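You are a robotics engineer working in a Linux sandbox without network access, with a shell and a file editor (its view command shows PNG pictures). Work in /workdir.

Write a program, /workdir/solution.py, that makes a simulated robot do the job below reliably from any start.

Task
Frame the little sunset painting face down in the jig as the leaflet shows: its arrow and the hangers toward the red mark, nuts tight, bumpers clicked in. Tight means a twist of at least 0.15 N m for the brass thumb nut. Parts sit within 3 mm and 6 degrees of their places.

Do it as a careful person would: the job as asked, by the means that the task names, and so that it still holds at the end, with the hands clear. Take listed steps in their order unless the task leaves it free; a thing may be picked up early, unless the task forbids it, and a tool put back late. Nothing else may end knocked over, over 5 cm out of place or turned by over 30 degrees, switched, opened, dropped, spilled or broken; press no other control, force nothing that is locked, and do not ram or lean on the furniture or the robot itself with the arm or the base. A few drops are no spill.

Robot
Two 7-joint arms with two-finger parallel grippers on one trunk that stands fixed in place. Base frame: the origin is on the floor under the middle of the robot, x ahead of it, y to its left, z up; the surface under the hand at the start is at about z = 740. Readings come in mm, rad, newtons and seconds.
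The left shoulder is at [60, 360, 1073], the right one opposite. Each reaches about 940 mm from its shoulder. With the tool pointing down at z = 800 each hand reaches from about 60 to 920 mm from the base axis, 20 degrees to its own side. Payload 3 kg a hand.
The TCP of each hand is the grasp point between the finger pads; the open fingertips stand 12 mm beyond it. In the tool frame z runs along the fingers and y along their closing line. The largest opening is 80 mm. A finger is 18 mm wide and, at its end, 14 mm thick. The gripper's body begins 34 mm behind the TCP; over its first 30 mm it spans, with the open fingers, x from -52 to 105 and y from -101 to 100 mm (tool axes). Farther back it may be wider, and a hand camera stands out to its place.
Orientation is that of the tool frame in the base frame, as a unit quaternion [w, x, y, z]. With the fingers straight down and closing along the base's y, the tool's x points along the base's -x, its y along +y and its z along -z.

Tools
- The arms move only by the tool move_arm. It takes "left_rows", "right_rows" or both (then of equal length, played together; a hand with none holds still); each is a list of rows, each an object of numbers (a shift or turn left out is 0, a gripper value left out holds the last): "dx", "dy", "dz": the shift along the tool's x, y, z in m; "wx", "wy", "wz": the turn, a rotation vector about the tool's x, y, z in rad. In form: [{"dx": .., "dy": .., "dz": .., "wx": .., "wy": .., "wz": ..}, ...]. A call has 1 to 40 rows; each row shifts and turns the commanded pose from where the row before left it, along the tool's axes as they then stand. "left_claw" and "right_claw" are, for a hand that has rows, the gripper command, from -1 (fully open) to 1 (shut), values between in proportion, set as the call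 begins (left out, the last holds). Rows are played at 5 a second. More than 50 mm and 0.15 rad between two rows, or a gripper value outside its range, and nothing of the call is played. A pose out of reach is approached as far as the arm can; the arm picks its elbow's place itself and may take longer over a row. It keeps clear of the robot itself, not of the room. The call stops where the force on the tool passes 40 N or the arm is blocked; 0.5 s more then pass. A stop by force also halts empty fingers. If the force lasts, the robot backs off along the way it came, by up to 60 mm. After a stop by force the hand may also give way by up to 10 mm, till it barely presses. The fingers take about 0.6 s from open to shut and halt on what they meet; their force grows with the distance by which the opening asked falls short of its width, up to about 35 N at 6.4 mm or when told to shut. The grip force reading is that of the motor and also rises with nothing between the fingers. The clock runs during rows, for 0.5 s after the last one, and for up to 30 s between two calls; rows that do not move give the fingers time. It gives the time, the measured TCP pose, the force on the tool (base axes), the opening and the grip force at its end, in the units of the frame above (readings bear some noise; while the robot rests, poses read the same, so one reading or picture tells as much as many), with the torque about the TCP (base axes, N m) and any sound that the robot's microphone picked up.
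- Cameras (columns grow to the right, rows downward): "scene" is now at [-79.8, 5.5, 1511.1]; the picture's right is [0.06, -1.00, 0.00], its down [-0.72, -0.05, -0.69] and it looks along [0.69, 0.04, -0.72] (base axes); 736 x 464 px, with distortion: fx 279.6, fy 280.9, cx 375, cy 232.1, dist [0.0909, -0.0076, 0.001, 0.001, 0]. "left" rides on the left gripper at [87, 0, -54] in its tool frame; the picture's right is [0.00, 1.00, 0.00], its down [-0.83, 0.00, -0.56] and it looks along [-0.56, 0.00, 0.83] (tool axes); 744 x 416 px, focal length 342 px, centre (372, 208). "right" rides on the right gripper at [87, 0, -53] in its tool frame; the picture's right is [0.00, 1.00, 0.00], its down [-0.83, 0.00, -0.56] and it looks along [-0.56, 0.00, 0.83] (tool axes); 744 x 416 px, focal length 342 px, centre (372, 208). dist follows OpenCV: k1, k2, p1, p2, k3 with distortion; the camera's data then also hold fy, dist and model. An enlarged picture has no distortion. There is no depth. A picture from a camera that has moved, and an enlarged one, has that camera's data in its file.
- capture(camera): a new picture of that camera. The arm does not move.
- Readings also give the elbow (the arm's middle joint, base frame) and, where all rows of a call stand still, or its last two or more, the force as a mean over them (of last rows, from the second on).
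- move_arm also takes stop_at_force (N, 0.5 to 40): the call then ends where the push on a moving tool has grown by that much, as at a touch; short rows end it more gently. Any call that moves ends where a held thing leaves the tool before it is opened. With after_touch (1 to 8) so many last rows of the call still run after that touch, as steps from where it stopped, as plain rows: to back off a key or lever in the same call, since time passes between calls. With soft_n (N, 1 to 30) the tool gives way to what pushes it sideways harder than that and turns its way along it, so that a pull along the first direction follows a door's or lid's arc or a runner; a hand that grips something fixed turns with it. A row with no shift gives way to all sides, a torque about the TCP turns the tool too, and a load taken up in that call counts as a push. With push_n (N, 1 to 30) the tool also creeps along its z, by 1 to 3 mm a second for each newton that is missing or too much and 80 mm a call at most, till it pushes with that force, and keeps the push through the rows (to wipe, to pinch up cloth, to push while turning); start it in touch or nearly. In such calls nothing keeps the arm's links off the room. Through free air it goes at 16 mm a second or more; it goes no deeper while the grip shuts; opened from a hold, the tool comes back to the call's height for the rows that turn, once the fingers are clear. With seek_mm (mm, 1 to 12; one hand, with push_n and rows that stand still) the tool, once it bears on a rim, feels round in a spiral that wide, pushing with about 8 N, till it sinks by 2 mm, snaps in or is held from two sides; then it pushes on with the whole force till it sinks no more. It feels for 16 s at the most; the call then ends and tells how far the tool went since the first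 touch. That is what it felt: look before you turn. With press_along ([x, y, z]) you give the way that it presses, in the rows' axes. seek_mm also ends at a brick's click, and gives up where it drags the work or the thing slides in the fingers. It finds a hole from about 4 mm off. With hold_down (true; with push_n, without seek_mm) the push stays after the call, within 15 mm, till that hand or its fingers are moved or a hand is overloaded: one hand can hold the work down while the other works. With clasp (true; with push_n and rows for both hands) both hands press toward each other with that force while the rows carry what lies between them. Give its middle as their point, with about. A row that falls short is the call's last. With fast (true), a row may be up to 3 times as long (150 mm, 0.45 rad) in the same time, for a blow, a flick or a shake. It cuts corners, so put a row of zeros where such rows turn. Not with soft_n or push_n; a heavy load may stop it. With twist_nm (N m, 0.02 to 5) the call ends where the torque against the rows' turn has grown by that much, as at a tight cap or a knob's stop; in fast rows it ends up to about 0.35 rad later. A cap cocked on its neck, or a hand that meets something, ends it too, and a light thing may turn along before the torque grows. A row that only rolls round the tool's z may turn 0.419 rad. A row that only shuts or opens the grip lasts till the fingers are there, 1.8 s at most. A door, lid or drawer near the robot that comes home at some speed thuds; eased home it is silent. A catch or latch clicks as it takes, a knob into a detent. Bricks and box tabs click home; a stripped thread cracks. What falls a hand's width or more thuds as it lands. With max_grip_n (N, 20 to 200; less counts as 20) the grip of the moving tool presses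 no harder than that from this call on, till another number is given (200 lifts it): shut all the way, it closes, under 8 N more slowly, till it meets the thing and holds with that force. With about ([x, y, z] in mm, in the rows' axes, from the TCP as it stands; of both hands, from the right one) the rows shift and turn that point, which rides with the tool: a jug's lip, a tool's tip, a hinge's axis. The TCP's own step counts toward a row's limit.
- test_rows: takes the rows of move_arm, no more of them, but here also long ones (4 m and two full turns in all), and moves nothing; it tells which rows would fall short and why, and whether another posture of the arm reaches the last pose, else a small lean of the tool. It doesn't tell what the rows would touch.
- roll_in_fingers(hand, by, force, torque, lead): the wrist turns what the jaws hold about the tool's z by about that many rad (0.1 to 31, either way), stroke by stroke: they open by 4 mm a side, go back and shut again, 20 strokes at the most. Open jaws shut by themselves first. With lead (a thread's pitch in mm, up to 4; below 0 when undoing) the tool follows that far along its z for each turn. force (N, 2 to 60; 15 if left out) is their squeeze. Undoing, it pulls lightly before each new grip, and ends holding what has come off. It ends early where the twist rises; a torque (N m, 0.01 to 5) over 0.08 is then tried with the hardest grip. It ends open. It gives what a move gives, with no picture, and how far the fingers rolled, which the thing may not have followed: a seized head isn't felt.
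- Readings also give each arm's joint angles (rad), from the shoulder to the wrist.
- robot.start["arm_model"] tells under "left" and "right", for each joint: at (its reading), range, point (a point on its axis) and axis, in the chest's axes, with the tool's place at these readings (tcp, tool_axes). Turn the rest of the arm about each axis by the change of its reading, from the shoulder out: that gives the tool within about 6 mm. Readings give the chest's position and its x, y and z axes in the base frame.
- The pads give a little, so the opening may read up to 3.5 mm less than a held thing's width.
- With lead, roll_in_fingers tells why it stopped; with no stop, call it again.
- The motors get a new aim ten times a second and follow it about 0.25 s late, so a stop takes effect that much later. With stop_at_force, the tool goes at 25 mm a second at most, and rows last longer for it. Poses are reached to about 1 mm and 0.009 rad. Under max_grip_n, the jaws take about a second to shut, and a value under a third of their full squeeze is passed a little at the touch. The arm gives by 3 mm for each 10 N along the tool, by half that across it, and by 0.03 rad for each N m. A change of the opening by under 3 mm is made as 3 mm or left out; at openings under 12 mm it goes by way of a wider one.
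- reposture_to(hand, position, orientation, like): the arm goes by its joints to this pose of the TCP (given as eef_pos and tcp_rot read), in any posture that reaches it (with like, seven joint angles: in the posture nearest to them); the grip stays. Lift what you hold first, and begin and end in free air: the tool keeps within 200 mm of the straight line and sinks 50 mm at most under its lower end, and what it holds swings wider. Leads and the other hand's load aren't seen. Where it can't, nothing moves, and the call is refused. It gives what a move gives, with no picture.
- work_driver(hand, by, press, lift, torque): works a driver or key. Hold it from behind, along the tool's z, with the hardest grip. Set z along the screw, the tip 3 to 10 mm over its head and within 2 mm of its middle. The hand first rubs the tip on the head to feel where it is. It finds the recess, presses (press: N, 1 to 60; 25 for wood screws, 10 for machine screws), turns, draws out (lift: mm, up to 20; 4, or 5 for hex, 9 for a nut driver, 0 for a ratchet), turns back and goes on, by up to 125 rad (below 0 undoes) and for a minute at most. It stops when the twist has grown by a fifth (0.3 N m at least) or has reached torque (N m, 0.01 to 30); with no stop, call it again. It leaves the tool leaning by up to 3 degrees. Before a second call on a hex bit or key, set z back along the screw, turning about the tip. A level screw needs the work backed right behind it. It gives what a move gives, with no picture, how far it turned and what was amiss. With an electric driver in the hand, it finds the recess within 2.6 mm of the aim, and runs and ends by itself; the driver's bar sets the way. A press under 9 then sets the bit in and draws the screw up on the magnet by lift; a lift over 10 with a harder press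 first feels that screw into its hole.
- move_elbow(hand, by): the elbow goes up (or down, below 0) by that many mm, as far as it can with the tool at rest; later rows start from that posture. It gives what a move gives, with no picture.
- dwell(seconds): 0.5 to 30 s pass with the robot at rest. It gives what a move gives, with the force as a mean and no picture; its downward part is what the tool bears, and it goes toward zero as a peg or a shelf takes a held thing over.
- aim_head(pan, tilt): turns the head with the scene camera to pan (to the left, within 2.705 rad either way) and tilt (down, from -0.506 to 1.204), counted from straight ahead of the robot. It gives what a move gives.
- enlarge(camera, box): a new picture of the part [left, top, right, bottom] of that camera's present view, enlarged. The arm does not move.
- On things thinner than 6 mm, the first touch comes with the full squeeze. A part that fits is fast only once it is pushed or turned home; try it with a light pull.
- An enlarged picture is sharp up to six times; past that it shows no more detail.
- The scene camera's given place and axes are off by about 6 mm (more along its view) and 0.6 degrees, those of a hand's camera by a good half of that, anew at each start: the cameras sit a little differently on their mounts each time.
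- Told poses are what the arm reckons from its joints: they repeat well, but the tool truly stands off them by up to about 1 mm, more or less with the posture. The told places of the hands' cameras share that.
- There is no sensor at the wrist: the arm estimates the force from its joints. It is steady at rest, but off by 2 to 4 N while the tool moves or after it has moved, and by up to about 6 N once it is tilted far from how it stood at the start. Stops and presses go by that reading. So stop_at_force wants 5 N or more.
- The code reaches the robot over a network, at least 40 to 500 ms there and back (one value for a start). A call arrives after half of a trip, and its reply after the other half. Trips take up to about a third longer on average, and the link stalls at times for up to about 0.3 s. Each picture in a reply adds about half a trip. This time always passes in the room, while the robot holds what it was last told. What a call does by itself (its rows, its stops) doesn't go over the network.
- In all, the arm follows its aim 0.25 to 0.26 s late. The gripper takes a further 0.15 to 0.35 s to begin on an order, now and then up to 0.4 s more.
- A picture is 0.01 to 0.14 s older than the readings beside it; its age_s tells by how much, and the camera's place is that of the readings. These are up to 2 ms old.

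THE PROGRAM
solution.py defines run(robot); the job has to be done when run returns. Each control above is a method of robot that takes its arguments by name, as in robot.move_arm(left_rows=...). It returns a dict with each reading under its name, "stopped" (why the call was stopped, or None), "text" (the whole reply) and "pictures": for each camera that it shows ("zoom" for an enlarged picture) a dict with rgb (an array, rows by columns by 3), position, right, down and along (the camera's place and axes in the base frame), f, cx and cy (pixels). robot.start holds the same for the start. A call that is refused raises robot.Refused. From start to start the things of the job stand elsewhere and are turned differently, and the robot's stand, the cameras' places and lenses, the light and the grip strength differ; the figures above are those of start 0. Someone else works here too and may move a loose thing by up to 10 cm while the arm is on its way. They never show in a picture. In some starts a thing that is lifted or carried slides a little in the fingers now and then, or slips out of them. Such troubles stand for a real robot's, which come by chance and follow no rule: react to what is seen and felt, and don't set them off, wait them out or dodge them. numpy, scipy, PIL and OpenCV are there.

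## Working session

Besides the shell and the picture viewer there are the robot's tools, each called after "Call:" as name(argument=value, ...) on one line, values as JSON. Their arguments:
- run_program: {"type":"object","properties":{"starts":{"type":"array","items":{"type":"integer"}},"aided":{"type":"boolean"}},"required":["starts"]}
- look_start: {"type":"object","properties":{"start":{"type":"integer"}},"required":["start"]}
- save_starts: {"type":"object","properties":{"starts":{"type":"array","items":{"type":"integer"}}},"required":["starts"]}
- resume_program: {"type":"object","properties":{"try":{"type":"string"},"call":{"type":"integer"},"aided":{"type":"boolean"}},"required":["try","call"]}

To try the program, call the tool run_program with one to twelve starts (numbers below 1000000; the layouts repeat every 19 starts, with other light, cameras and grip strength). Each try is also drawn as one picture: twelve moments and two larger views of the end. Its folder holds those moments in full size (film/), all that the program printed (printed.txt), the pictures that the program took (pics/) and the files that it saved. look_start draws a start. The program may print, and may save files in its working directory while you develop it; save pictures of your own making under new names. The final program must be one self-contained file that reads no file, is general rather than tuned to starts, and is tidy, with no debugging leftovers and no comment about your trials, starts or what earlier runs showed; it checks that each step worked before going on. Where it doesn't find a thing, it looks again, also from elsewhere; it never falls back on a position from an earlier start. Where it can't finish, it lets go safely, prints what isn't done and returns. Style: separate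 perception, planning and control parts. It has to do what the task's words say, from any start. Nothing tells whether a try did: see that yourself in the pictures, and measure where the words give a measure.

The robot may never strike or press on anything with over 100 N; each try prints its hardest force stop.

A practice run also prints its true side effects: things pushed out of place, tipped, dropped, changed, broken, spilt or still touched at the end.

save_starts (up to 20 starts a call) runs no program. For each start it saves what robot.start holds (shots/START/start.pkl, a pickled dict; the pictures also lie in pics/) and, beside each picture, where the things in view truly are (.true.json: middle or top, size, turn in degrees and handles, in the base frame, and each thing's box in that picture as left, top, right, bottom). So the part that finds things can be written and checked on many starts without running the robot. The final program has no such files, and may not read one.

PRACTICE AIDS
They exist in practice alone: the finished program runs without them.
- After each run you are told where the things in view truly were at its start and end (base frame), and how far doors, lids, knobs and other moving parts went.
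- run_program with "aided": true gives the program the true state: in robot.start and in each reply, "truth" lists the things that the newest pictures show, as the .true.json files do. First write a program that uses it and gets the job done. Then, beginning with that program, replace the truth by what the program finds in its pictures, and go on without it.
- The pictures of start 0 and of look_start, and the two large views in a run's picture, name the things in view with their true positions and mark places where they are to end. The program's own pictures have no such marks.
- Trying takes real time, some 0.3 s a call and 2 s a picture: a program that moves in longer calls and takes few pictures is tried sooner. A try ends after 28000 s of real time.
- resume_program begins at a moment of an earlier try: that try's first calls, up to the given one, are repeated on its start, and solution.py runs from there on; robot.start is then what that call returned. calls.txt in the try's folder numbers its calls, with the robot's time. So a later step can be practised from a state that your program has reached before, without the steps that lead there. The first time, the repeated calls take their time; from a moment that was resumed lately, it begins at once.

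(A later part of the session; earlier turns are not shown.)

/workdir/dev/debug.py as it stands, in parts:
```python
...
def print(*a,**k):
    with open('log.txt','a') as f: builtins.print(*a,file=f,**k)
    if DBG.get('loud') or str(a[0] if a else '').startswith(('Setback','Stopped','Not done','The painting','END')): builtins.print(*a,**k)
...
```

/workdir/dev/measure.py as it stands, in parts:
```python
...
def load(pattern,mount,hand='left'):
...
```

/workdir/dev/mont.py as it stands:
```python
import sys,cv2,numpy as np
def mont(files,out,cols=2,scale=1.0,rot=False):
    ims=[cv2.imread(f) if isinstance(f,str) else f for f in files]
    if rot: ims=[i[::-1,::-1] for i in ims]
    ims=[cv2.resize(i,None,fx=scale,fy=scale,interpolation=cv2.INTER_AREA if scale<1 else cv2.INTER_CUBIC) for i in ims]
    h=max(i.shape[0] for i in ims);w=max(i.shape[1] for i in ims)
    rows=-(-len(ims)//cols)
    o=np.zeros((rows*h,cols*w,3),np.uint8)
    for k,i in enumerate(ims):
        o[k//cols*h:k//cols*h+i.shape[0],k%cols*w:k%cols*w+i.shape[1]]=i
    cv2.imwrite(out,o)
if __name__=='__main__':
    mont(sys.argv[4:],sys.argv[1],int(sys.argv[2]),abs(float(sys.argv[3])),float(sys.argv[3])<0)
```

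Call:
run_program(starts=[179,180,181,182,183,184,185,186,187,188,189,190])

```text
start 179: the program ran to its end; ended at 1676 s after 953 calls; force stops 0; side effects: none; picture: runs/060_start179/film.png
truly, at the start (base frame, mm): hanger frame bar middle [518.0, 500.0, 760.0], turned -3.0 degrees; drilled frame bar middle [538.0, 346.0, 760.0], turned 6.0 degrees; short frame bar middle [470.0, 420.0, 760.0], turned -179.0 degrees; short frame bar middle [623.0, 608.0, 760.0], turned 0.0 degrees; yellow bow-tie peg middle [685.0, -46.0, 746.0], turned 130.0 degrees; white canvas clip middle [560.0, -315.0, 743.0], turned -15.0 degrees; yellow bow-tie peg middle [371.0, -260.0, 751.0], turned 6.0 degrees; white canvas clip middle [737.0, -59.0, 743.0], turned 68.0 degrees; yellow bow-tie peg middle [615.0, -27.0, 746.0], turned 0.0 degrees; white canvas clip middle [459.0, -52.0, 751.0], turned 67.0 degrees; yellow bow-tie peg middle [372.0, -292.0, 746.0], turned 138.0 degrees; white canvas clip middle [363.0, -83.0, 747.0], turned -70.0 degrees; little sunset painting middle [626.0, -171.0, 780.0], turned -88.0 degrees; brass thumb nut middle [375.0, 9.0, 745.0], turned -161.0 degrees; brass thumb nut middle [610.0, -276.0, 745.0], turned 59.0 degrees; brass thumb nut middle [346.0, -180.0, 745.0], turned -175.0 degrees
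truly, at the end (base frame, mm): hanger frame bar middle [600.0, 154.0, 772.0], turned 90.0 degrees; drilled frame bar middle [451.0, 155.0, 772.0], turned -90.0 degrees; short frame bar middle [525.0, 254.0, 772.0], turned 179.0 degrees; short frame bar middle [525.0, 55.0, 772.0], turned 0.0 degrees; yellow bow-tie peg middle [450.0, 54.0, 766.0], turned 135.0 degrees; white canvas clip middle [525.0, 56.0, 773.0], turned 0.0 degrees; yellow bow-tie peg middle [451.0, 256.0, 766.0], turned -135.0 degrees; white canvas clip middle [525.0, 253.0, 773.0], turned 179.0 degrees; white canvas clip middle [451.0, 156.0, 773.0], turned -90.0 degrees; yellow bow-tie peg middle [600.0, 54.0, 766.0], turned -139.0 degrees; white canvas clip middle [599.0, 154.0, 773.0], turned 91.0 degrees; little sunset painting middle [524.0, 155.0, 765.0], turned 90.0 degrees; brass thumb nut middle [603.0, 154.0, 784.0], turned -121.0 degrees; brass thumb nut middle [448.0, 155.0, 784.0], turned 126.0 degrees; brass thumb nut middle [525.0, 257.0, 784.0], turned 94.0 degrees; brass thumb nut middle [525.0, 52.0, 784.0], turned 136.0 degrees
The painting is framed.

start 180: the program ran to its end; ended at 2032 s after 1070 calls; force stops 0; side effects: none; picture: runs/060_start180/film.png
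truly, at the start (base frame, mm): hanger frame bar middle [751.0, 472.0, 760.0], turned 0.0 degrees; drilled frame bar middle [731.0, 349.0, 760.0], turned 5.0 degrees; short frame bar middle [696.0, 415.0, 760.0], turned -4.0 degrees; short frame bar middle [699.0, 631.0, 760.0], turned -16.0 degrees; yellow bow-tie peg middle [622.0, -262.0, 754.0], turned 44.0 degrees; white canvas clip middle [703.0, 249.0, 755.0], turned 122.0 degrees; yellow bow-tie peg middle [583.0, -314.0, 746.0], turned -106.0 degrees; white canvas clip middle [834.0, 219.0, 743.0], turned 13.0 degrees; yellow bow-tie peg middle [498.0, -227.0, 746.0], turned 42.0 degrees; white canvas clip middle [868.0, 146.0, 743.0], turned 175.0 degrees; yellow bow-tie peg middle [545.0, -329.0, 746.0], turned 99.0 degrees; white canvas clip middle [695.0, -19.0, 743.0], turned 9.0 degrees; little sunset painting middle [770.0, -147.0, 780.0], turned -88.0 degrees; brass thumb nut middle [558.0, -75.0, 753.0], turned -63.0 degrees; brass thumb nut middle [516.0, 179.0, 745.0], turned 102.0 degrees; brass thumb nut middle [750.0, -52.0, 745.0], turned 136.0 degrees
truly, at the end (base frame, mm): hanger frame bar middle [750.0, 154.0, 772.0], turned 90.0 degrees; drilled frame bar middle [601.0, 154.0, 772.0], turned -90.0 degrees; short frame bar middle [676.0, 254.0, 772.0], turned 180.0 degrees; short frame bar middle [676.0, 55.0, 772.0], turned 0.0 degrees; white canvas clip middle [676.0, 56.0, 773.0], turned 0.0 degrees; yellow bow-tie peg middle [750.0, 54.0, 766.0], turned -136.0 degrees; white canvas clip middle [602.0, 154.0, 773.0], turned -91.0 degrees; white canvas clip middle [676.0, 253.0, 773.0], turned 180.0 degrees; yellow bow-tie peg middle [601.0, 54.0, 766.0], turned 135.0 degrees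; white canvas clip middle [749.0, 155.0, 773.0], turned 90.0 degrees; little sunset painting middle [675.0, 154.0, 765.0], turned 90.0 degrees; brass thumb nut middle [598.0, 154.0, 784.0], turned -82.0 degrees; brass thumb nut middle [753.0, 154.0, 784.0], turned 15.0 degrees; brass thumb nut middle [676.0, 52.0, 784.0], turned -161.0 degrees; brass thumb nut middle [676.0, 257.0, 784.0], turned -151.0 degrees; cork bumper middle [918.0, -157.0, 747.0], turned -53.0 degrees
Setback: the peg is not where it was.
Setback: neither hand gets at the bumper.
Setback: neither hand gets at the bumper.
Setback: neither hand gets at the bumper.
Setback: neither hand gets at the bumper.
Setback: neither hand gets at the bumper.
Setback: neither hand gets at the bumper.
Setback: neither hand gets at the bumper.
Setback: neither hand gets at the bumper.
Setback: neither hand gets at the bumper.
Setback: neither hand gets at the bumper.
Setback: neither hand gets at the bumper.
Setback: neither hand gets at the bumper.
Setback: neither hand gets at the bumper.
Setback: neither hand gets at the bumper.
Setback: neither hand gets at the bumper.
Setback: neither hand gets at the bumper.
Setback: neither hand gets at the bumper.
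Setback: neither hand gets at the bumper.
Setback: neither hand gets at the bumper.
Setback: neither hand gets at the bumper.
Setback: neither hand gets at the bumper.
Setback: neither hand gets at the bumper.
Setback: neither hand gets at the bumper.
Setback: neither hand gets at the bumper.
Setback: neither hand gets at the bumper.
Setback: neither hand gets at the bumper.
Setback: neither hand gets at the bumper.
Setback: neither hand gets at the bumper.
Setback: neither hand gets at the bumper.
Setback: neither hand gets at the bumper.
Stopped: neither hand gets at the bumper.
Not done: bumper not in place (1).

start 181: the program ran to its end; ended at 1774 s after 908 calls; force stops 0; side effects: none; picture: runs/060_start181/film.png
truly, at the start (base frame, mm): hanger frame bar middle [726.0, 446.0, 760.0], turned 3.0 degrees; drilled frame bar middle [715.0, 300.0, 760.0], turned -8.0 degrees; short frame bar middle [606.0, 366.0, 760.0], turned -1.0 degrees; short frame bar middle [766.0, 568.0, 760.0], turned -15.0 degrees; yellow bow-tie peg middle [522.0, 107.0, 746.0], turned 155.0 degrees; white canvas clip middle [528.0, 266.0, 743.0], turned 132.0 degrees; yellow bow-tie peg middle [586.0, -101.0, 754.0], turned -25.0 degrees; white canvas clip middle [541.0, -212.0, 748.0], turned -103.0 degrees; yellow bow-tie peg middle [550.0, -358.0, 746.0], turned -166.0 degrees; white canvas clip middle [740.0, -79.0, 743.0], turned -154.0 degrees; yellow bow-tie peg middle [813.0, -363.0, 746.0], turned 133.0 degrees; white canvas clip middle [500.0, -88.0, 743.0], turned -84.0 degrees; little sunset painting middle [803.0, -237.0, 780.0], turned -91.0 degrees; brass thumb nut middle [533.0, 56.0, 745.0], turned -105.0 degrees; brass thumb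 nut middle [635.0, -370.0, 745.0], turned 3.0 degrees; brass thumb nut middle [489.0, -243.0, 745.0], turned -59.0 degrees
truly, at the end (base frame, mm): hanger frame bar middle [750.0, 104.0, 772.0], turned 90.0 degrees; drilled frame bar middle [602.0, 105.0, 772.0], turned -90.0 degrees; short frame bar middle [676.0, 204.0, 772.0], turned 180.0 degrees; short frame bar middle [675.0, 5.0, 772.0], turned 0.0 degrees; white canvas clip middle [749.0, 105.0, 773.0], turned 89.0 degrees; yellow bow-tie peg middle [601.0, 205.0, 766.0], turned -135.0 degrees; white canvas clip middle [676.0, 204.0, 773.0], turned 178.0 degrees; yellow bow-tie peg middle [750.0, 4.0, 766.0], turned -137.0 degrees; white canvas clip middle [675.0, 6.0, 773.0], turned 0.0 degrees; yellow bow-tie peg middle [601.0, 4.0, 766.0], turned 135.0 degrees; white canvas clip middle [602.0, 106.0, 773.0], turned -89.0 degrees; little sunset painting middle [675.0, 105.0, 765.0], turned 90.0 degrees; brass thumb nut middle [753.0, 104.0, 784.0], turned -151.0 degrees; brass thumb nut middle [675.0, 2.0, 784.0], turned 59.0 degrees; brass thumb nut middle [676.0, 207.0, 784.0], turned -23.0 degrees; brass thumb nut middle [599.0, 105.0, 784.0], turned -123.0 degrees
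The painting is framed.

start 182: the program ran to its end; ended at 1945 s after 1069 calls; force stops 0; side effects: none; picture: runs/060_start182/film.png
truly, at the start (base frame, mm): hanger frame bar middle [650.0, 342.0, 760.0], turned 9.0 degrees; drilled frame bar middle [734.0, 95.0, 760.0], turned 94.0 degrees; short frame bar middle [578.0, 251.0, 760.0], turned 6.0 degrees; short frame bar middle [530.0, 455.0, 760.0], turned -6.0 degrees; yellow bow-tie peg middle [718.0, -160.0, 746.0], turned 57.0 degrees; white canvas clip middle [457.0, -18.0, 755.0], turned 14.0 degrees; yellow bow-tie peg middle [386.0, -140.0, 746.0], turned 168.0 degrees; white canvas clip middle [487.0, -241.0, 751.0], turned 118.0 degrees; yellow bow-tie peg middle [453.0, -462.0, 746.0], turned 4.0 degrees; white canvas clip middle [761.0, -163.0, 743.0], turned 11.0 degrees; yellow bow-tie peg middle [546.0, -456.0, 746.0], turned -117.0 degrees; white canvas clip middle [415.0, -97.0, 743.0], turned -114.0 degrees; little sunset painting middle [668.0, -300.0, 780.0], turned -86.0 degrees; brass thumb nut middle [490.0, 196.0, 745.0], turned -82.0 degrees; brass thumb nut middle [628.0, -445.0, 745.0], turned -140.0 degrees; brass thumb nut middle [447.0, 67.0, 749.0], turned -64.0 degrees
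truly, at the end (base frame, mm): hanger frame bar middle [650.0, 4.0, 772.0], turned 90.0 degrees; drilled frame bar middle [501.0, 5.0, 772.0], turned -90.0 degrees; short frame bar middle [576.0, 105.0, 772.0], turned -180.0 degrees; short frame bar middle [576.0, -95.0, 772.0], turned 0.0 degrees; yellow bow-tie peg middle [501.0, 105.0, 766.0], turned 45.0 degrees; white canvas clip middle [648.0, 4.0, 773.0], turned 90.0 degrees; yellow bow-tie peg middle [650.0, 105.0, 766.0], turned 134.0 degrees; white canvas clip middle [575.0, -94.0, 773.0], turned 0.0 degrees; yellow bow-tie peg middle [650.0, -96.0, 766.0], turned 45.0 degrees; white canvas clip middle [576.0, 103.0, 773.0], turned 178.0 degrees; yellow bow-tie peg middle [501.0, -95.0, 766.0], turned -44.0 degrees; white canvas clip middle [503.0, 6.0, 773.0], turned -88.0 degrees; little sunset painting middle [576.0, 5.0, 765.0], turned 90.0 degrees; brass thumb nut middle [576.0, 108.0, 784.0], turned -162.0 degrees; brass thumb nut middle [576.0, -98.0, 784.0], turned -179.0 degrees; brass thumb nut middle [653.0, 4.0, 784.0], turned -124.0 degrees
Setback: the hanger bar is not where it was.
Setback: the short bar slipped out of the fingers.
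The painting is framed.

start 183: the program ran to its end; ended at 1906 s after 1019 calls; force stops 0; side effects: none; picture: runs/060_start183/film.png
truly, at the start (base frame, mm): hanger frame bar middle [612.0, 460.0, 760.0], turned -11.0 degrees; drilled frame bar middle [597.0, 293.0, 760.0], turned -1.0 degrees; short frame bar middle [548.0, 356.0, 760.0], turned 3.0 degrees; short frame bar middle [565.0, 556.0, 760.0], turned 171.0 degrees; yellow bow-tie peg middle [583.0, -72.0, 751.0], turned -121.0 degrees; white canvas clip middle [627.0, 201.0, 755.0], turned 133.0 degrees; yellow bow-tie peg middle [449.0, -202.0, 746.0], turned -62.0 degrees; white canvas clip middle [817.0, -37.0, 743.0], turned -84.0 degrees; yellow bow-tie peg middle [465.0, -106.0, 746.0], turned 71.0 degrees; white canvas clip middle [561.0, -308.0, 751.0], turned -156.0 degrees; yellow bow-tie peg middle [476.0, 6.0, 746.0], turned 128.0 degrees; white canvas clip middle [488.0, -332.0, 748.0], turned -157.0 degrees; little sunset painting middle [792.0, -201.0, 780.0], turned -80.0 degrees; brass thumb nut middle [818.0, 61.0, 745.0], turned 39.0 degrees; brass thumb nut middle [671.0, -302.0, 745.0], turned 167.0 degrees; brass thumb nut middle [449.0, 77.0, 745.0], turned -119.0 degrees
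truly, at the end (base frame, mm): hanger frame bar middle [700.0, 104.0, 772.0], turned 90.0 degrees; drilled frame bar middle [551.0, 105.0, 772.0], turned -90.0 degrees; short frame bar middle [626.0, 204.0, 772.0], turned -180.0 degrees; short frame bar middle [625.0, 4.0, 772.0], turned 0.0 degrees; yellow bow-tie peg middle [700.0, 4.0, 766.0], turned 45.0 degrees; white canvas clip middle [625.0, 203.0, 773.0], turned 178.0 degrees; white canvas clip middle [698.0, 104.0, 773.0], turned 91.0 degrees; yellow bow-tie peg middle [551.0, 205.0, 766.0], turned -135.0 degrees; white canvas clip middle [552.0, 105.0, 773.0], turned -88.0 degrees; yellow bow-tie peg middle [550.0, 4.0, 766.0], turned 136.0 degrees; white canvas clip middle [625.0, 6.0, 773.0], turned 1.0 degrees; little sunset painting middle [625.0, 105.0, 765.0], turned 90.0 degrees; brass thumb nut middle [626.0, 207.0, 784.0], turned -100.0 degrees; brass thumb nut middle [625.0, 1.0, 784.0], turned -135.0 degrees; brass thumb nut middle [703.0, 104.0, 784.0], turned -59.0 degrees; brass thumb nut middle [548.0, 105.0, 784.0], turned -1.0 degrees
Setback: something is in the way of the peg.
The painting is framed.

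start 184: the program ran to its end; ended at 2279 s after 1159 calls; force stops 0; side effects: none; picture: runs/060_start184/film.png
truly, at the start (base frame, mm): hanger frame bar middle [601.0, 487.0, 760.0], turned -1.0 degrees; drilled frame bar middle [625.0, 355.0, 760.0], turned -3.0 degrees; short frame bar middle [596.0, 414.0, 760.0], turned -2.0 degrees; short frame bar middle [810.0, 559.0, 760.0], turned -177.0 degrees; yellow bow-tie peg middle [468.0, 26.0, 746.0], turned -111.0 degrees; white canvas clip middle [704.0, 201.0, 755.0], turned 93.0 degrees; yellow bow-tie peg middle [501.0, -218.0, 754.0], turned 32.0 degrees; white canvas clip middle [635.0, 174.0, 755.0], turned -164.0 degrees; yellow bow-tie peg middle [633.0, -8.0, 746.0], turned 152.0 degrees; white canvas clip middle [452.0, 74.0, 743.0], turned -99.0 degrees; yellow bow-tie peg middle [792.0, 118.0, 746.0], turned 159.0 degrees; white canvas clip middle [626.0, -268.0, 748.0], turned 141.0 degrees; little sunset painting middle [746.0, -162.0, 780.0], turned -88.0 degrees; brass thumb nut middle [729.0, -303.0, 745.0], turned 121.0 degrees; brass thumb nut middle [454.0, -127.0, 745.0], turned 90.0 degrees; brass thumb nut middle [635.0, -113.0, 749.0], turned -118.0 degrees
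truly, at the end (base frame, mm): hanger frame bar middle [700.0, 156.0, 772.0], turned 90.0 degrees; drilled frame bar middle [551.0, 155.0, 772.0], turned -90.0 degrees; short frame bar middle [625.0, 255.0, 772.0], turned 180.0 degrees; short frame bar middle [625.0, 55.0, 772.0], turned 0.0 degrees; white canvas clip middle [699.0, 156.0, 773.0], turned 92.0 degrees; white canvas clip middle [626.0, 56.0, 773.0], turned 0.0 degrees; yellow bow-tie peg middle [700.0, 55.0, 766.0], turned 45.0 degrees; white canvas clip middle [625.0, 253.0, 773.0], turned -180.0 degrees; yellow bow-tie peg middle [550.0, 54.0, 766.0], turned 135.0 degrees; white canvas clip middle [552.0, 155.0, 773.0], turned -89.0 degrees; little sunset painting middle [625.0, 155.0, 765.0], turned 90.0 degrees; brass thumb nut middle [703.0, 156.0, 784.0], turned 29.0 degrees; brass thumb nut middle [625.0, 258.0, 784.0], turned -3.0 degrees; brass thumb nut middle [548.0, 155.0, 784.0], turned 48.0 degrees; brass thumb nut middle [625.0, 52.0, 784.0], turned -120.0 degrees; cork bumper middle [548.0, 93.0, 775.0], turned 86.0 degrees
Setback: the hanger bar slipped out of the fingers.
Setback: the painting slipped out of the fingers.
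Setback: the nut slipped out of the fingers.
Setback: the nut slipped out of the fingers.
Setback: the nut is not where it was.
The painting is framed.

start 185: the program ran to its end; ended at 1890 s after 1091 calls; force stops 0; side effects: none; picture: runs/060_start185/film.png
truly, at the start (base frame, mm): hanger frame bar middle [719.0, 426.0, 760.0], turned 175.0 degrees; drilled frame bar middle [749.0, 252.0, 760.0], turned -9.0 degrees; short frame bar middle [775.0, 342.0, 760.0], turned -4.0 degrees; short frame bar middle [608.0, 518.0, 760.0], turned 9.0 degrees; yellow bow-tie peg middle [615.0, -340.0, 754.0], turned -155.0 degrees; white canvas clip middle [724.0, 53.0, 755.0], turned 81.0 degrees; white canvas clip middle [596.0, -137.0, 751.0], turned -44.0 degrees; yellow bow-tie peg middle [557.0, -410.0, 746.0], turned 40.0 degrees; white canvas clip middle [637.0, -406.0, 743.0], turned 20.0 degrees; yellow bow-tie peg middle [789.0, -405.0, 746.0], turned -131.0 degrees; white canvas clip middle [820.0, -116.0, 743.0], turned 170.0 degrees; little sunset painting middle [780.0, -255.0, 780.0], turned -90.0 degrees; brass thumb nut middle [513.0, -87.0, 745.0], turned 3.0 degrees; brass thumb nut middle [861.0, 5.0, 745.0], turned 17.0 degrees; brass thumb nut middle [514.0, 17.0, 745.0], turned -25.0 degrees; brass thumb nut middle [520.0, -328.0, 747.0], turned 121.0 degrees
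truly, at the end (base frame, mm): hanger frame bar middle [750.0, 56.0, 772.0], turned 90.0 degrees; drilled frame bar middle [601.0, 56.0, 772.0], turned -90.0 degrees; short frame bar middle [675.0, 155.0, 772.0], turned 180.0 degrees; short frame bar middle [676.0, -45.0, 772.0], turned 0.0 degrees; yellow bow-tie peg middle [601.0, 156.0, 766.0], turned -135.0 degrees; white canvas clip middle [675.0, 154.0, 773.0], turned 180.0 degrees; white canvas clip middle [602.0, 55.0, 773.0], turned -89.0 degrees; yellow bow-tie peg middle [600.0, -45.0, 766.0], turned 134.0 degrees; white canvas clip middle [676.0, -44.0, 773.0], turned 1.0 degrees; yellow bow-tie peg middle [750.0, -45.0, 766.0], turned -133.0 degrees; white canvas clip middle [749.0, 55.0, 773.0], turned 90.0 degrees; little sunset painting middle [676.0, 56.0, 765.0], turned 90.0 degrees; brass thumb nut middle [675.0, 158.0, 784.0], turned 19.0 degrees; brass thumb nut middle [753.0, 56.0, 784.0], turned 145.0 degrees; brass thumb nut middle [598.0, 56.0, 784.0], turned -40.0 degrees; brass thumb nut middle [676.0, -48.0, 784.0], turned 126.0 degrees
The painting is framed.

start 186: the program ran to its end; ended at 1646 s after 972 calls; force stops 0; side effects: none; picture: runs/060_start186/film.png
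truly, at the start (base frame, mm): hanger frame bar middle [499.0, 384.0, 760.0], turned 6.0 degrees; drilled frame bar middle [605.0, 251.0, 760.0], turned -170.0 degrees; short frame bar middle [569.0, 322.0, 760.0], turned 0.0 degrees; short frame bar middle [545.0, 460.0, 760.0], turned -3.0 degrees; yellow bow-tie peg middle [350.0, -6.0, 746.0], turned 69.0 degrees; white canvas clip middle [577.0, -132.0, 743.0], turned -171.0 degrees; yellow bow-tie peg middle [347.0, -90.0, 746.0], turned -145.0 degrees; white canvas clip middle [394.0, 44.0, 743.0], turned 10.0 degrees; yellow bow-tie peg middle [534.0, -155.0, 746.0], turned -173.0 degrees; white canvas clip middle [576.0, 79.0, 755.0], turned 100.0 degrees; yellow bow-tie peg middle [351.0, -416.0, 746.0], turned 87.0 degrees; white canvas clip middle [392.0, -421.0, 743.0], turned -151.0 degrees; little sunset painting middle [710.0, -235.0, 780.0], turned -105.0 degrees; brass thumb nut middle [374.0, 110.0, 745.0], turned -18.0 degrees; brass thumb nut middle [437.0, -151.0, 753.0], turned -77.0 degrees; brass thumb nut middle [697.0, -10.0, 745.0], turned -26.0 degrees
truly, at the end (base frame, mm): hanger frame bar middle [600.0, 54.0, 772.0], turned 90.0 degrees; drilled frame bar middle [452.0, 54.0, 772.0], turned -90.0 degrees; short frame bar middle [526.0, 154.0, 772.0], turned 180.0 degrees; short frame bar middle [526.0, -45.0, 772.0], turned 0.0 degrees; yellow bow-tie peg middle [451.0, 155.0, 766.0], turned 45.0 degrees; white canvas clip middle [599.0, 54.0, 773.0], turned 89.0 degrees; white canvas clip middle [526.0, 153.0, 773.0], turned -180.0 degrees; yellow bow-tie peg middle [450.0, -46.0, 766.0], turned -43.0 degrees; white canvas clip middle [453.0, 54.0, 773.0], turned -89.0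 degrees; yellow bow-tie peg middle [600.0, -46.0, 766.0], turned 44.0 degrees; white canvas clip middle [525.0, -44.0, 773.0], turned 0.0 degrees; little sunset painting middle [526.0, 55.0, 765.0], turned 90.0 degrees; brass thumb nut middle [449.0, 54.0, 784.0], turned -49.0 degrees; brass thumb nut middle [526.0, 157.0, 784.0], turned -2.0 degrees; brass thumb nut middle [603.0, 54.0, 784.0], turned -97.0 degrees; brass thumb nut middle [526.0, -48.0, 784.0], turned -99.0 degrees
Setback: the nut slipped out of the fingers.
The painting is framed.

start 187: the program ran to its end; ended at 1821 s after 1071 calls; force stops 1, the hardest at 40 N; side effects: none; picture: runs/060_start187/film.png
truly, at the start (base frame, mm): hanger frame bar middle [636.0, 697.0, 760.0], turned 2.0 degrees; drilled frame bar middle [550.0, 398.0, 760.0], turned 4.0 degrees; short frame bar middle [535.0, 472.0, 760.0], turned 0.0 degrees; short frame bar middle [491.0, 596.0, 760.0], turned 28.0 degrees; yellow bow-tie peg middle [542.0, -34.0, 746.0], turned -88.0 degrees; white canvas clip middle [363.0, 81.0, 743.0], turned 43.0 degrees; yellow bow-tie peg middle [572.0, -28.0, 746.0], turned 13.0 degrees; white canvas clip middle [538.0, 49.0, 747.0], turned -120.0 degrees; yellow bow-tie peg middle [458.0, 37.0, 746.0], turned -177.0 degrees; white canvas clip middle [442.0, -179.0, 751.0], turned -115.0 degrees; yellow bow-tie peg middle [383.0, -54.0, 754.0], turned 72.0 degrees; white canvas clip middle [378.0, -241.0, 747.0], turned 78.0 degrees; little sunset painting middle [639.0, -142.0, 780.0], turned -91.0 degrees; brass thumb nut middle [367.0, 196.0, 745.0], turned 68.0 degrees; brass thumb nut middle [348.0, -109.0, 745.0], turned -98.0 degrees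; brass thumb nut middle [466.0, -236.0, 750.0], turned 157.0 degrees
truly, at the end (base frame, mm): hanger frame bar middle [599.0, 206.0, 772.0], turned 90.0 degrees; drilled frame bar middle [451.0, 206.0, 772.0], turned -90.0 degrees; short frame bar middle [525.0, 105.0, 772.0], turned 0.0 degrees; short frame bar middle [525.0, 305.0, 772.0], turned 180.0 degrees; yellow bow-tie peg middle [450.0, 105.0, 766.0], turned -46.0 degrees; white canvas clip middle [599.0, 206.0, 773.0], turned 90.0 degrees; yellow bow-tie peg middle [450.0, 306.0, 766.0], turned 45.0 degrees; white canvas clip middle [525.0, 106.0, 773.0], turned 1.0 degrees; yellow bow-tie peg middle [600.0, 105.0, 766.0], turned -135.0 degrees; white canvas clip middle [525.0, 304.0, 773.0], turned 177.0 degrees; yellow bow-tie peg middle [600.0, 306.0, 766.0], turned 135.0 degrees; white canvas clip middle [451.0, 205.0, 773.0], turned -90.0 degrees; little sunset painting middle [525.0, 205.0, 765.0], turned 90.0 degrees; brass thumb nut middle [525.0, 102.0, 784.0], turned 131.0 degrees; brass thumb nut middle [602.0, 206.0, 784.0], turned -78.0 degrees; brass thumb nut middle [448.0, 205.0, 784.0], turned 167.0 degrees
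Setback: the drilled bar is not in its place.
The painting is framed.

start 188: the program ran to its end; ended at 1616 s after 1001 calls; force stops 0; side effects: none; picture: runs/060_start188/film.png
truly, at the start (base frame, mm): hanger frame bar middle [572.0, 539.0, 760.0], turned 2.0 degrees; drilled frame bar middle [577.0, 406.0, 760.0], turned 6.0 degrees; short frame bar middle [601.0, 474.0, 760.0], turned -3.0 degrees; short frame bar middle [528.0, 690.0, 760.0], turned 161.0 degrees; yellow bow-tie peg middle [725.0, 190.0, 746.0], turned -48.0 degrees; white canvas clip middle [629.0, 150.0, 755.0], turned 159.0 degrees; yellow bow-tie peg middle [425.0, 37.0, 746.0], turned -164.0 degrees; white canvas clip middle [582.0, 40.0, 745.0], turned -100.0 degrees; yellow bow-tie peg middle [416.0, 231.0, 746.0], turned -20.0 degrees; white canvas clip middle [512.0, -267.0, 743.0], turned 93.0 degrees; yellow bow-tie peg middle [485.0, -224.0, 754.0], turned -114.0 degrees; white canvas clip middle [438.0, 96.0, 745.0], turned 6.0 degrees; little sunset painting middle [670.0, -110.0, 780.0], turned -83.0 degrees; brass thumb nut middle [446.0, -256.0, 745.0], turned -107.0 degrees; brass thumb nut middle [580.0, -266.0, 745.0], turned -14.0 degrees; brass thumb nut middle [393.0, -134.0, 745.0], turned 95.0 degrees
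truly, at the end (base frame, mm): hanger frame bar middle [650.0, 204.0, 772.0], turned 90.0 degrees; drilled frame bar middle [501.0, 206.0, 772.0], turned -90.0 degrees; short frame bar middle [575.0, 105.0, 772.0], turned 0.0 degrees; short frame bar middle [576.0, 305.0, 772.0], turned 180.0 degrees; yellow bow-tie peg middle [500.0, 105.0, 766.0], turned -45.0 degrees; white canvas clip middle [576.0, 303.0, 773.0], turned 180.0 degrees; yellow bow-tie peg middle [650.0, 104.0, 766.0], turned -136.0 degrees; white canvas clip middle [649.0, 204.0, 773.0], turned 91.0 degrees; yellow bow-tie peg middle [500.0, 306.0, 766.0], turned -137.0 degrees; white canvas clip middle [575.0, 106.0, 773.0], turned -1.0 degrees; white canvas clip middle [502.0, 205.0, 773.0], turned -90.0 degrees; little sunset painting middle [575.0, 204.0, 765.0], turned 90.0 degrees; brass thumb nut middle [653.0, 204.0, 784.0], turned 169.0 degrees; brass thumb nut middle [575.0, 102.0, 784.0], turned 36.0 degrees; brass thumb nut middle [576.0, 308.0, 784.0], turned 6.0 degrees; brass thumb nut middle [498.0, 206.0, 784.0], turned 155.0 degrees
The painting is framed.

start 189: the program ran to its end; ended at 1749 s after 953 calls; force stops 0; side effects: none; picture: runs/060_start189/film.png
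truly, at the start (base frame, mm): hanger frame bar middle [617.0, 443.0, 760.0], turned 3.0 degrees; drilled frame bar middle [670.0, 297.0, 760.0], turned 0.0 degrees; short frame bar middle [652.0, 367.0, 760.0], turned -166.0 degrees; short frame bar middle [627.0, 555.0, 760.0], turned -20.0 degrees; yellow bow-tie peg middle [483.0, -175.0, 754.0], turned -175.0 degrees; white canvas clip middle [442.0, -72.0, 743.0], turned 162.0 degrees; yellow bow-tie peg middle [780.0, -330.0, 746.0], turned -49.0 degrees; white canvas clip middle [592.0, -298.0, 751.0], turned -47.0 degrees; yellow bow-tie peg middle [521.0, -368.0, 746.0], turned -16.0 degrees; white canvas clip middle [690.0, -167.0, 743.0], turned 16.0 degrees; yellow bow-tie peg middle [573.0, -364.0, 746.0], turned -14.0 degrees; white canvas clip middle [446.0, -244.0, 743.0], turned -166.0 degrees; little sunset painting middle [825.0, -158.0, 780.0], turned -124.0 degrees; brass thumb nut middle [488.0, -1.0, 745.0], turned 129.0 degrees; brass thumb nut middle [678.0, -48.0, 749.0], turned -33.0 degrees; brass thumb nut middle [574.0, -168.0, 753.0], turned -137.0 degrees
truly, at the end (base frame, mm): hanger frame bar middle [700.0, 105.0, 772.0], turned 90.0 degrees; drilled frame bar middle [552.0, 105.0, 772.0], turned -90.0 degrees; short frame bar middle [626.0, 205.0, 772.0], turned 180.0 degrees; short frame bar middle [626.0, 5.0, 772.0], turned 0.0 degrees; white canvas clip middle [626.0, 203.0, 773.0], turned 179.0 degrees; yellow bow-tie peg middle [551.0, 205.0, 766.0], turned -133.0 degrees; white canvas clip middle [626.0, 6.0, 773.0], turned 0.0 degrees; yellow bow-tie peg middle [551.0, 4.0, 766.0], turned 135.0 degrees; white canvas clip middle [699.0, 105.0, 773.0], turned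 90.0 degrees; yellow bow-tie peg middle [700.0, 5.0, 766.0], turned 44.0 degrees; white canvas clip middle [553.0, 104.0, 773.0], turned -91.0 degrees; little sunset painting middle [626.0, 104.0, 765.0], turned 90.0 degrees; brass thumb nut middle [626.0, 208.0, 784.0], turned 46.0 degrees; brass thumb nut middle [703.0, 105.0, 784.0], turned 74.0 degrees; brass thumb nut middle [626.0, 2.0, 784.0], turned -78.0 degrees; brass thumb nut middle [549.0, 105.0, 784.0], turned 81.0 degrees
Setback: the nut is not where it was.
The painting is framed.

start 190: the program ran to its end; ended at 1939 s after 995 calls; force stops 0; side effects: none; picture: runs/060_start190/film.png
truly, at the start (base frame, mm): hanger frame bar middle [761.0, 553.0, 760.0], turned -4.0 degrees; drilled frame bar middle [746.0, 415.0, 760.0], turned 2.0 degrees; short frame bar middle [646.0, 483.0, 760.0], turned 1.0 degrees; short frame bar middle [657.0, 680.0, 760.0], turned -160.0 degrees; yellow bow-tie peg middle [730.0, 28.0, 746.0], turned -102.0 degrees; white canvas clip middle [843.0, 225.0, 743.0], turned 60.0 degrees; yellow bow-tie peg middle [508.0, -43.0, 746.0], turned -2.0 degrees; white canvas clip middle [661.0, -86.0, 756.0], turned 61.0 degrees; yellow bow-tie peg middle [504.0, 87.0, 746.0], turned -48.0 degrees; white canvas clip middle [806.0, -2.0, 743.0], turned -48.0 degrees; yellow bow-tie peg middle [502.0, -201.0, 746.0], turned 83.0 degrees; white canvas clip middle [860.0, 91.0, 743.0], turned 56.0 degrees; little sunset painting middle [798.0, -96.0, 780.0], turned -86.0 degrees; brass thumb nut middle [542.0, 37.0, 745.0], turned -169.0 degrees; brass thumb nut middle [530.0, -124.0, 753.0], turned -139.0 degrees; brass thumb nut middle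 [858.0, -230.0, 745.0], turned 33.0 degrees
truly, at the end (base frame, mm): hanger frame bar middle [750.0, 205.0, 772.0], turned 90.0 degrees; drilled frame bar middle [602.0, 205.0, 772.0], turned -90.0 degrees; short frame bar middle [676.0, 305.0, 772.0], turned 180.0 degrees; short frame bar middle [675.0, 105.0, 772.0], turned 0.0 degrees; yellow bow-tie peg middle [601.0, 104.0, 766.0], turned -44.0 degrees; white canvas clip middle [676.0, 304.0, 773.0], turned 179.0 degrees; yellow bow-tie peg middle [750.0, 104.0, 766.0], turned -135.0 degrees; white canvas clip middle [676.0, 106.0, 773.0], turned 0.0 degrees; yellow bow-tie peg middle [601.0, 305.0, 766.0], turned 45.0 degrees; white canvas clip middle [603.0, 204.0, 773.0], turned -90.0 degrees; little sunset painting middle [676.0, 204.0, 765.0], turned 90.0 degrees; brass thumb nut middle [599.0, 205.0, 784.0], turned -161.0 degrees; brass thumb nut middle [676.0, 308.0, 784.0], turned 133.0 degrees; brass thumb nut middle [675.0, 102.0, 784.0], turned 79.0 degrees; brass thumb nut middle [753.0, 205.0, 784.0], turned -29.0 degrees; cork bumper middle [599.0, 267.0, 775.0], turned 119.0 degrees
Setback: the short bar slipped out of the fingers.
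Setback: the bumper slipped out of the fingers.
Setback: the bumper is not where it was.
Setback: the bumper is not where it was.
The painting is framed.
```

View /workdir/runs/060_start180/film.png

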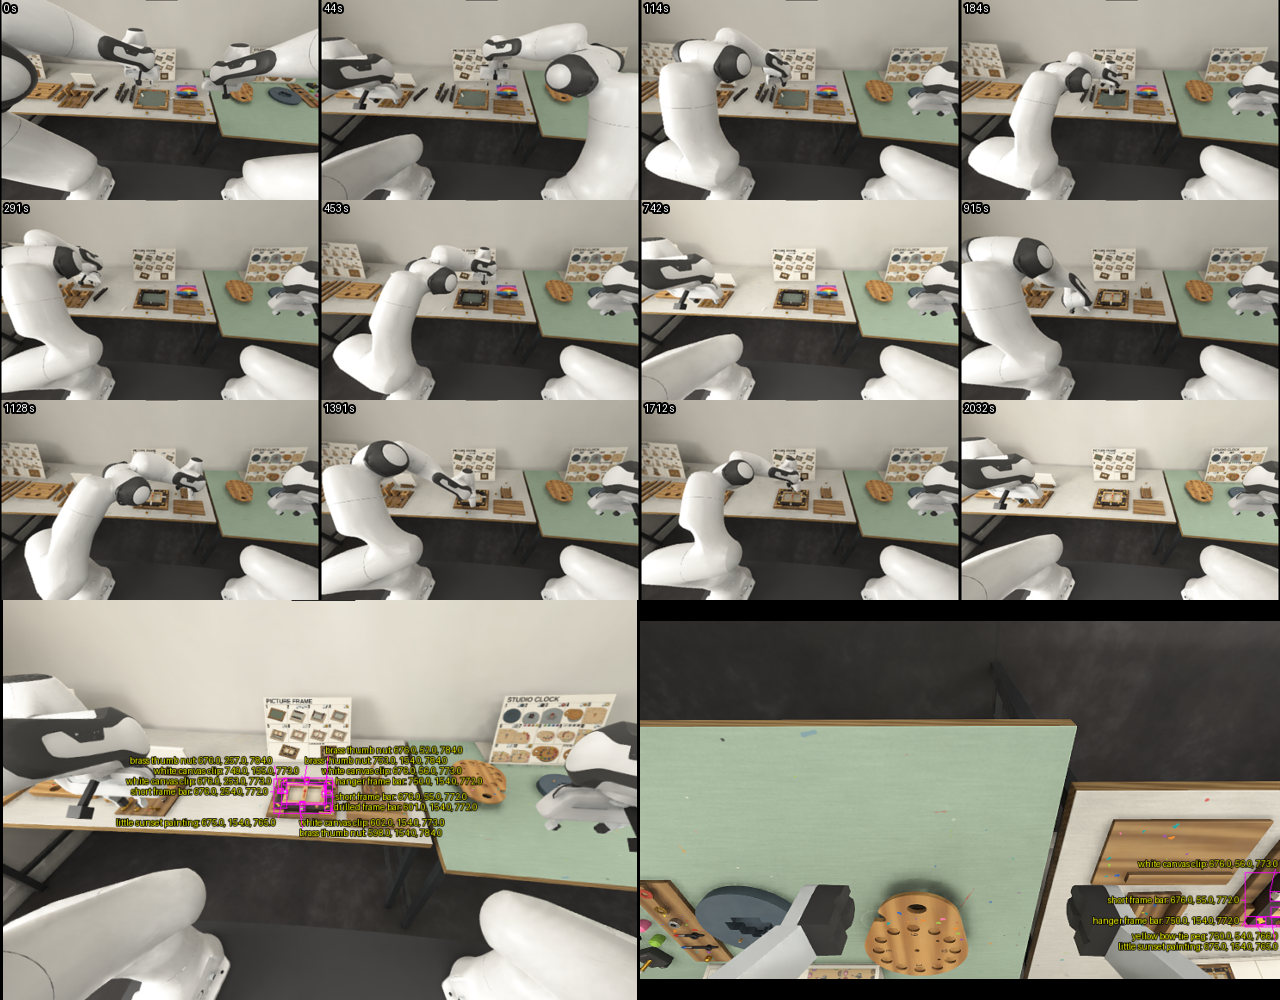

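```bash
cd /workdir && ls runs/060_start180 && ls runs/060_start180/pics | tail -12 && ls runs/060_start180/film && tail -5 runs/060_start180/calls.txt; cat src/f_kinematics.py
```

```text
calls.txt
film
film.png
pics
printed.txt
solution.py
977_zoom.json
977_zoom.png
978_zoom.json
978_zoom.png
983_zoom.json
983_zoom.png
985_zoom.json
985_zoom.png
989_zoom.json
989_zoom.png
997_zoom.json
997_zoom.png
00_0s.png
01_44s.png
02_114s.png
03_184s.png
04_291s.png
05_453s.png
06_742s.png
07_915s.png
08_1128s.png
09_1391s.png
10_1712s.png
11_2032s.png
1066 2021.2 s enlarge
1067 2024.3 s move_arm
1068 2025.3 s move_arm
1069 2025.7 s enlarge
1070 2031.4 s reposture_to
# =============================================================================
# Planning: the postures of an arm.
# =============================================================================

class Chain:
    """The kinematics of one arm, worked out for many postures at once."""

    REST = np.array([0.0, 0.1, 0.0, 2.1, 0.0, 0.9, -0.8])
    STIFFNESS = np.array([0.4, 0.2, 1.0, 0.1, 1.0, 0.2, 0.02])
    STRETCHED = 0.55  # the elbow's angle beyond which the arm is too straight to steer
    ACROSS = 240.0    # how far the hand may go over to the side where the other arm waits

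    def __init__(self, model, chest):
        self.at = np.array(model["at"])
        self.limits = np.array(model["range"])
        self.limits[3, 0] = self.STRETCHED
        self.points = carry(chest, model["point"])
        self.axes = unit(np.array(model["axis"]) @ chest[:3, :3].T)
        self.tool = chest @ from_axes(*model["tool_axes"], model["tcp"])
        self.crossers = np.cross(np.eye(3), self.axes[:, None])

    def forward(self, joints):
        """The tool's poses, and a point and the direction of each joint's axis."""
        angles = (np.atleast_2d(joints) - self.at)[:, :, None, None]
        turns = np.eye(3) + np.sin(angles) * self.crossers + (1 - np.cos(angles)) * (self.crossers @ self.crossers)
        pose = np.tile(np.eye(4), (len(angles), 1, 1))
        link = pose.copy()
        points, axes = [], []
        for k in range(7):
            points.append(pose[:, :3, :3] @ self.points[k] + pose[:, :3, 3])
            axes.append(pose[:, :3, :3] @ self.axes[k])
            link[:, :3, :3] = turns[:, k]
            link[:, :3, 3] = self.points[k] - turns[:, k] @ self.points[k]
            pose = pose @ link
        return pose @ self.tool, np.stack(points, 1), np.stack(axes, 1)

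    def room(self, joints):
        """How far each joint is from its nearer stop, in rad."""
        return np.minimum(joints - self.limits[:, 0], self.limits[:, 1] - joints)

    def strain(self, joints):
        """How awkward postures are."""
        cramped = np.maximum(0.55 - self.room(joints), 0)
        return np.sum(self.STIFFNESS * (joints - self.REST) ** 2 + 12 * cramped ** 2, axis=-1)

    def follow(self, poses, joints, rounds=30, relax=0.25):
        """Postures that reach poses, found from the given ones, and whether they do."""
        joints = np.array(np.broadcast_to(joints, (len(poses), 7)))
        for k in range(rounds + 1):
            now, points, axes = self.forward(joints)
            twist = Rotation.from_matrix(poses[:, :3, :3] @ now[:, :3, :3].transpose(0, 2, 1)).as_rotvec()
            error = np.c_[(poses[:, :3, 3] - now[:, :3, 3]) / 300, twist]
            if k == rounds:
                return joints, np.abs(error).max(1) < 0.004
            slopes = np.concatenate([np.cross(axes, now[:, None, :3, 3] - points) / 300, axes], axis=2)
            cramped = np.maximum(0.55 - self.room(joints), 0) * np.sign(joints - self.limits.mean(1))
            ease = -relax * np.clip(self.STIFFNESS * (joints - self.REST) + 12 * cramped, -0.5, 0.5)
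            ease *= k < rounds - 6
            wanted = error - np.einsum("nij,ni->nj", slopes, ease)
            square = slopes.transpose(0, 2, 1) @ slopes + 1e-3 * np.eye(6)
            step = ease + (slopes @ np.linalg.solve(square, wanted[..., None]))[..., 0]
            step /= np.maximum(1, np.abs(step).max(1, keepdims=True) / 0.5)
            joints = np.clip(joints + step, self.limits[:, 0] + 0.06, self.limits[:, 1] - 0.06)

    def solve(self, poses):
        """The easiest posture for each pose and its strain, which is infinite out of reach."""
        poses, back = np.unique(np.round(np.reshape(poses, (-1, 4, 4)), 4) + 0.0, axis=0, return_inverse=True)
        seeds = np.tile(self.REST, (2, len(poses), 1))
        seeds[:, :, 6] = [[-2.3], [0.7]]
        joints, reached = self.follow(np.tile(poses, (2, 1, 1)), seeds.reshape(-1, 7))
        strain = np.where(reached, self.strain(joints), np.inf).reshape(2, -1)
        strain[:, poses[:, 1, 3] * np.sign(self.points[0, 1]) < -self.ACROSS] = np.inf
        best = (strain.argmin(0)[back.ravel()], back.ravel())
        return joints.reshape(2, -1, 7)[best], strain[best]
```

Call:
save_starts(starts=[180])

```text
shots/180: start.pkl, pics/000_scene.true.json, pics/000_right.true.json, pics/000_left.true.json
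```

```bash
cd /workdir && python3 - <<'E'
import json
for c in ('scene','left','right'):
    d=json.load(open(f'shots/180/pics/000_{c}.true.json'))
    L=d if isinstance(d,list) else d.get('things',d)
    for t in L:
        s=json.dumps(t)
        if 'bumper' in s or 'rack' in s or 'painting' in s: print(c,s[:260])
E
ls runs/060_start180/pics | sort -n | tail -70 | grep png | tr '\n' ' '; python3 - <<'E'
import cv2,numpy as np
a=[cv2.imread(f'/workdir/runs/060_start180/pics/{n}_zoom.png') for n in (1066,1069)]
cv2.imwrite('/tmp/v.png',np.vstack([x[::-1,::-1] for x in a]))
E
```

```text
scene {"name": "little sunset painting", "centre": [770.0, -147.0, 780.0], "size": [178.0, 127.0, 16.0], "yaw": -88.0, "tilt": 0, "foot_top_z": [772.0, 788.0], "box": [406, 197, 456, 223]}
left {"name": "little sunset painting", "centre": [770.0, -147.0, 780.0], "size": [178.0, 127.0, 16.0], "yaw": -88.0, "tilt": 0, "foot_top_z": [772.0, 788.0], "box": [35, 237, 215, 316]}
right {"name": "little sunset painting", "centre": [770.0, -147.0, 780.0], "size": [178.0, 127.0, 16.0], "yaw": -88.0, "tilt": 0, "foot_top_z": [772.0, 788.0], "box": [407, 280, 568, 357]}
1016_zoom.png 1020_zoom.png 1022_zoom.png 1026_zoom.png 1030_zoom.png 1045_zoom.png 1050_zoom.png 1055_zoom.png 1058_zoom.png 1061_zoom.png 1064_zoom.png 1067_zoom.png 1070_zoom.png 1073_zoom.png 1076_zoom.png 1079_zoom.png 1082_zoom.png 1085_zoom.png 1088_zoom.png 1091_zoom.png 1094_zoom.png 1097_zoom.png 1100_zoom.png 1103_zoom.png 1106_zoom.png 1109_zoom.png 1112_zoom.png 1115_zoom.png 1118_zoom.png 1122_zoom.png 1125_zoom.png 1128_zoom.png 1131_zoom.png 1134_zoom.png 1137_zoom.png [ WARN:0@0.010] global loadsave.cpp:275 findDecoder imread_('/workdir/runs/060_start180/pics/1066_zoom.png'): can't open/read file: check file path/integrity
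[ WARN:0@0.010] global loadsave.cpp:275 findDecoder imread_('/workdir/runs/060_start180/pics/1069_zoom.png'): can't open/read file: check file path/integrity
Traceback (most recent call last):
  File "<stdin>", line 3, in <module>
TypeError: 'NoneType' object is not subscriptable
```

View /tmp/v.png

```text
The path /tmp/v.png does not exist. Please provide a valid path.
```

```bash
cd /workdir && python3 - <<'E'
import cv2,numpy as np
a=[cv2.imread(f'/workdir/runs/060_start180/pics/{n}_zoom.png') for n in (1134,1137)]
cv2.imwrite('/tmp/v.png',np.vstack([x[::-1,::-1] for x in a]))
E
ls runs/060_start180/pics | sort -n | grep png | head -30 | tr '\n' ' '; cat dev/off.py
```

```text
000_left.png 000_right.png 000_scene.png 005_left.png 009_left.png 013_left.png 017_left.png 021_left.png 022_zoom.png 026_left.png 030_left.png 035_right.png 038_right.png 043_right.png 047_right.png 048_zoom.png 052_right.png 055_right.png 061_left.png 066_zoom.png 068_zoom.png 073_zoom.png 084_zoom.png 089_zoom.png 091_zoom.png 096_zoom.png 101_left.png 113_left.png 118_zoom.png 120_zoom.png import sys,glob
sys.path.insert(0,'/workdir/dev')
from mont import mont
for f in sorted(glob.glob('/workdir/src/[a-z]_*.py'))+['/workdir/dev/debug.py']: exec(compile(open(f).read(),f,'exec'),globals())
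print=builtins.print
class _U(_U):
    def find_class(s,m,n): return globals()[n] if m in('<run_path>','__main__') else super().find_class(m,n)
def ld(pat): return undump(sorted(glob.glob('/workdir/runs/'+pat+'*.pkl'))[-1])

import json
def srun(s): return sorted(d for d in glob.glob(f'/workdir/runs/03[234]_start{s}'))[-1]
def load_views(d,crew,opening=80):
    out={}
    for f in sorted(glob.glob(d+'/pics/*.json')):
        n=os.path.basename(f)[:-5]
        if 'scene' in n or n.startswith('000') or 'zoom' in n: continue
        p=json.load(open(f)); p['rgb']=cv2.imread(f[:-5]+'.png')[:,:,::-1]
        out[n]=View(p,(crew.left if 'left' in n else crew.right).mount,opening)
    return out
def survey_of(s):
    d=srun(s); crew=restore(d+'/ck_survey.pkl'); return crew,load_views(d,crew)
import re
def truth(s):
    t=open('/workdir/survey.txt').read().split('== start ')[s+1]; out=[]
    for l in t.split('\n')[1:]:
        m=re.match(r'\s+(.*?) \[(.*?)\] \[.*?\] (\S+) (\S+)',l)
        if m:
            n=m[1]; sh=next(v for k,v in (('nut',NUT),('drilled',DRILLED_BAR),('hanger',HANGER_BAR),('short',SHORT_BAR),('painting',PAINTING),('clip',CLIP),('peg',PEG)) if k in n)
            out.append((sh,np.array(eval(m[2])),float(m[3]),float(m[4])))
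    return out
def survey_views(s):
    crew,V=survey_of(s); V=list(V.values())
    n=14+(s==3)+0; 
    return crew,V
def compare(w,s):
    left=[p for p in w.loose]; out=[]
    for sh,m,yaw,tilt in truth(s):
        c=[p for p in left if p.shape is sh and np.linalg.norm((p.middle-m)[:2])<6]
        if c:
            left.remove(c[0])
            if c[0].support<0.62: out.append(f"weak {NAMES[sh]}{m} {c[0].support:.2f}")
        else: out.append(f"MISSED {NAMES[sh]}{m}")
    J=inverse(w.jig.pose)
    return out,' '.join(f"{NAMES[p.shape][:2]}{p.support*100:.0f}@{carry(J,p.middle)[:2].round().astype(int)}" for p in left)
def restock(s):
    crew,V=survey_of(s); V=list(V.values()); w=crew.world; J=inverse(w.jig.pose)
    V=V[1:] if s==16 else V
    V=[V[0]]+V[2:14]
    tops=[v for v in V[1:] if v.pose[2,2]<-0.85]; slants=[v for v in V if v not in tops]
    w.loose=[]; w.fixtures=[b for b in w.fixtures if b.shape in (JIG,LEAFLET)]+[find_easel_kit(tops,w.jig)]
    take_stock(w,tops+slants,w.about_jig)
    w.span_table()
    return crew,tops+slants
def crop(v,point,bodies=(),r=30,size=240):
    c=v.project(point); k=size/(2*r*v.scale(point)); M=np.c_[np.eye(2)*k,size/2-k*c]
    im=cv2.warpAffine(np.ascontiguousarray(v.rgb[:,:,::-1]),M,(size,size),flags=cv2.INTER_CUBIC).clip(0,255).astype(np.uint8)
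    for i,b in enumerate(bodies):
        for p in Trace(v,b).pixels:
            x,y=np.round(k*(p-c)+size/2).astype(int)
            if 0<=x<size and 0<=y<size: im[y:y+1,x:x+1]=((255,60,0),(0,0,255),(0,200,0))[i%3]
    return np.ascontiguousarray(im[::-1,::-1])
```

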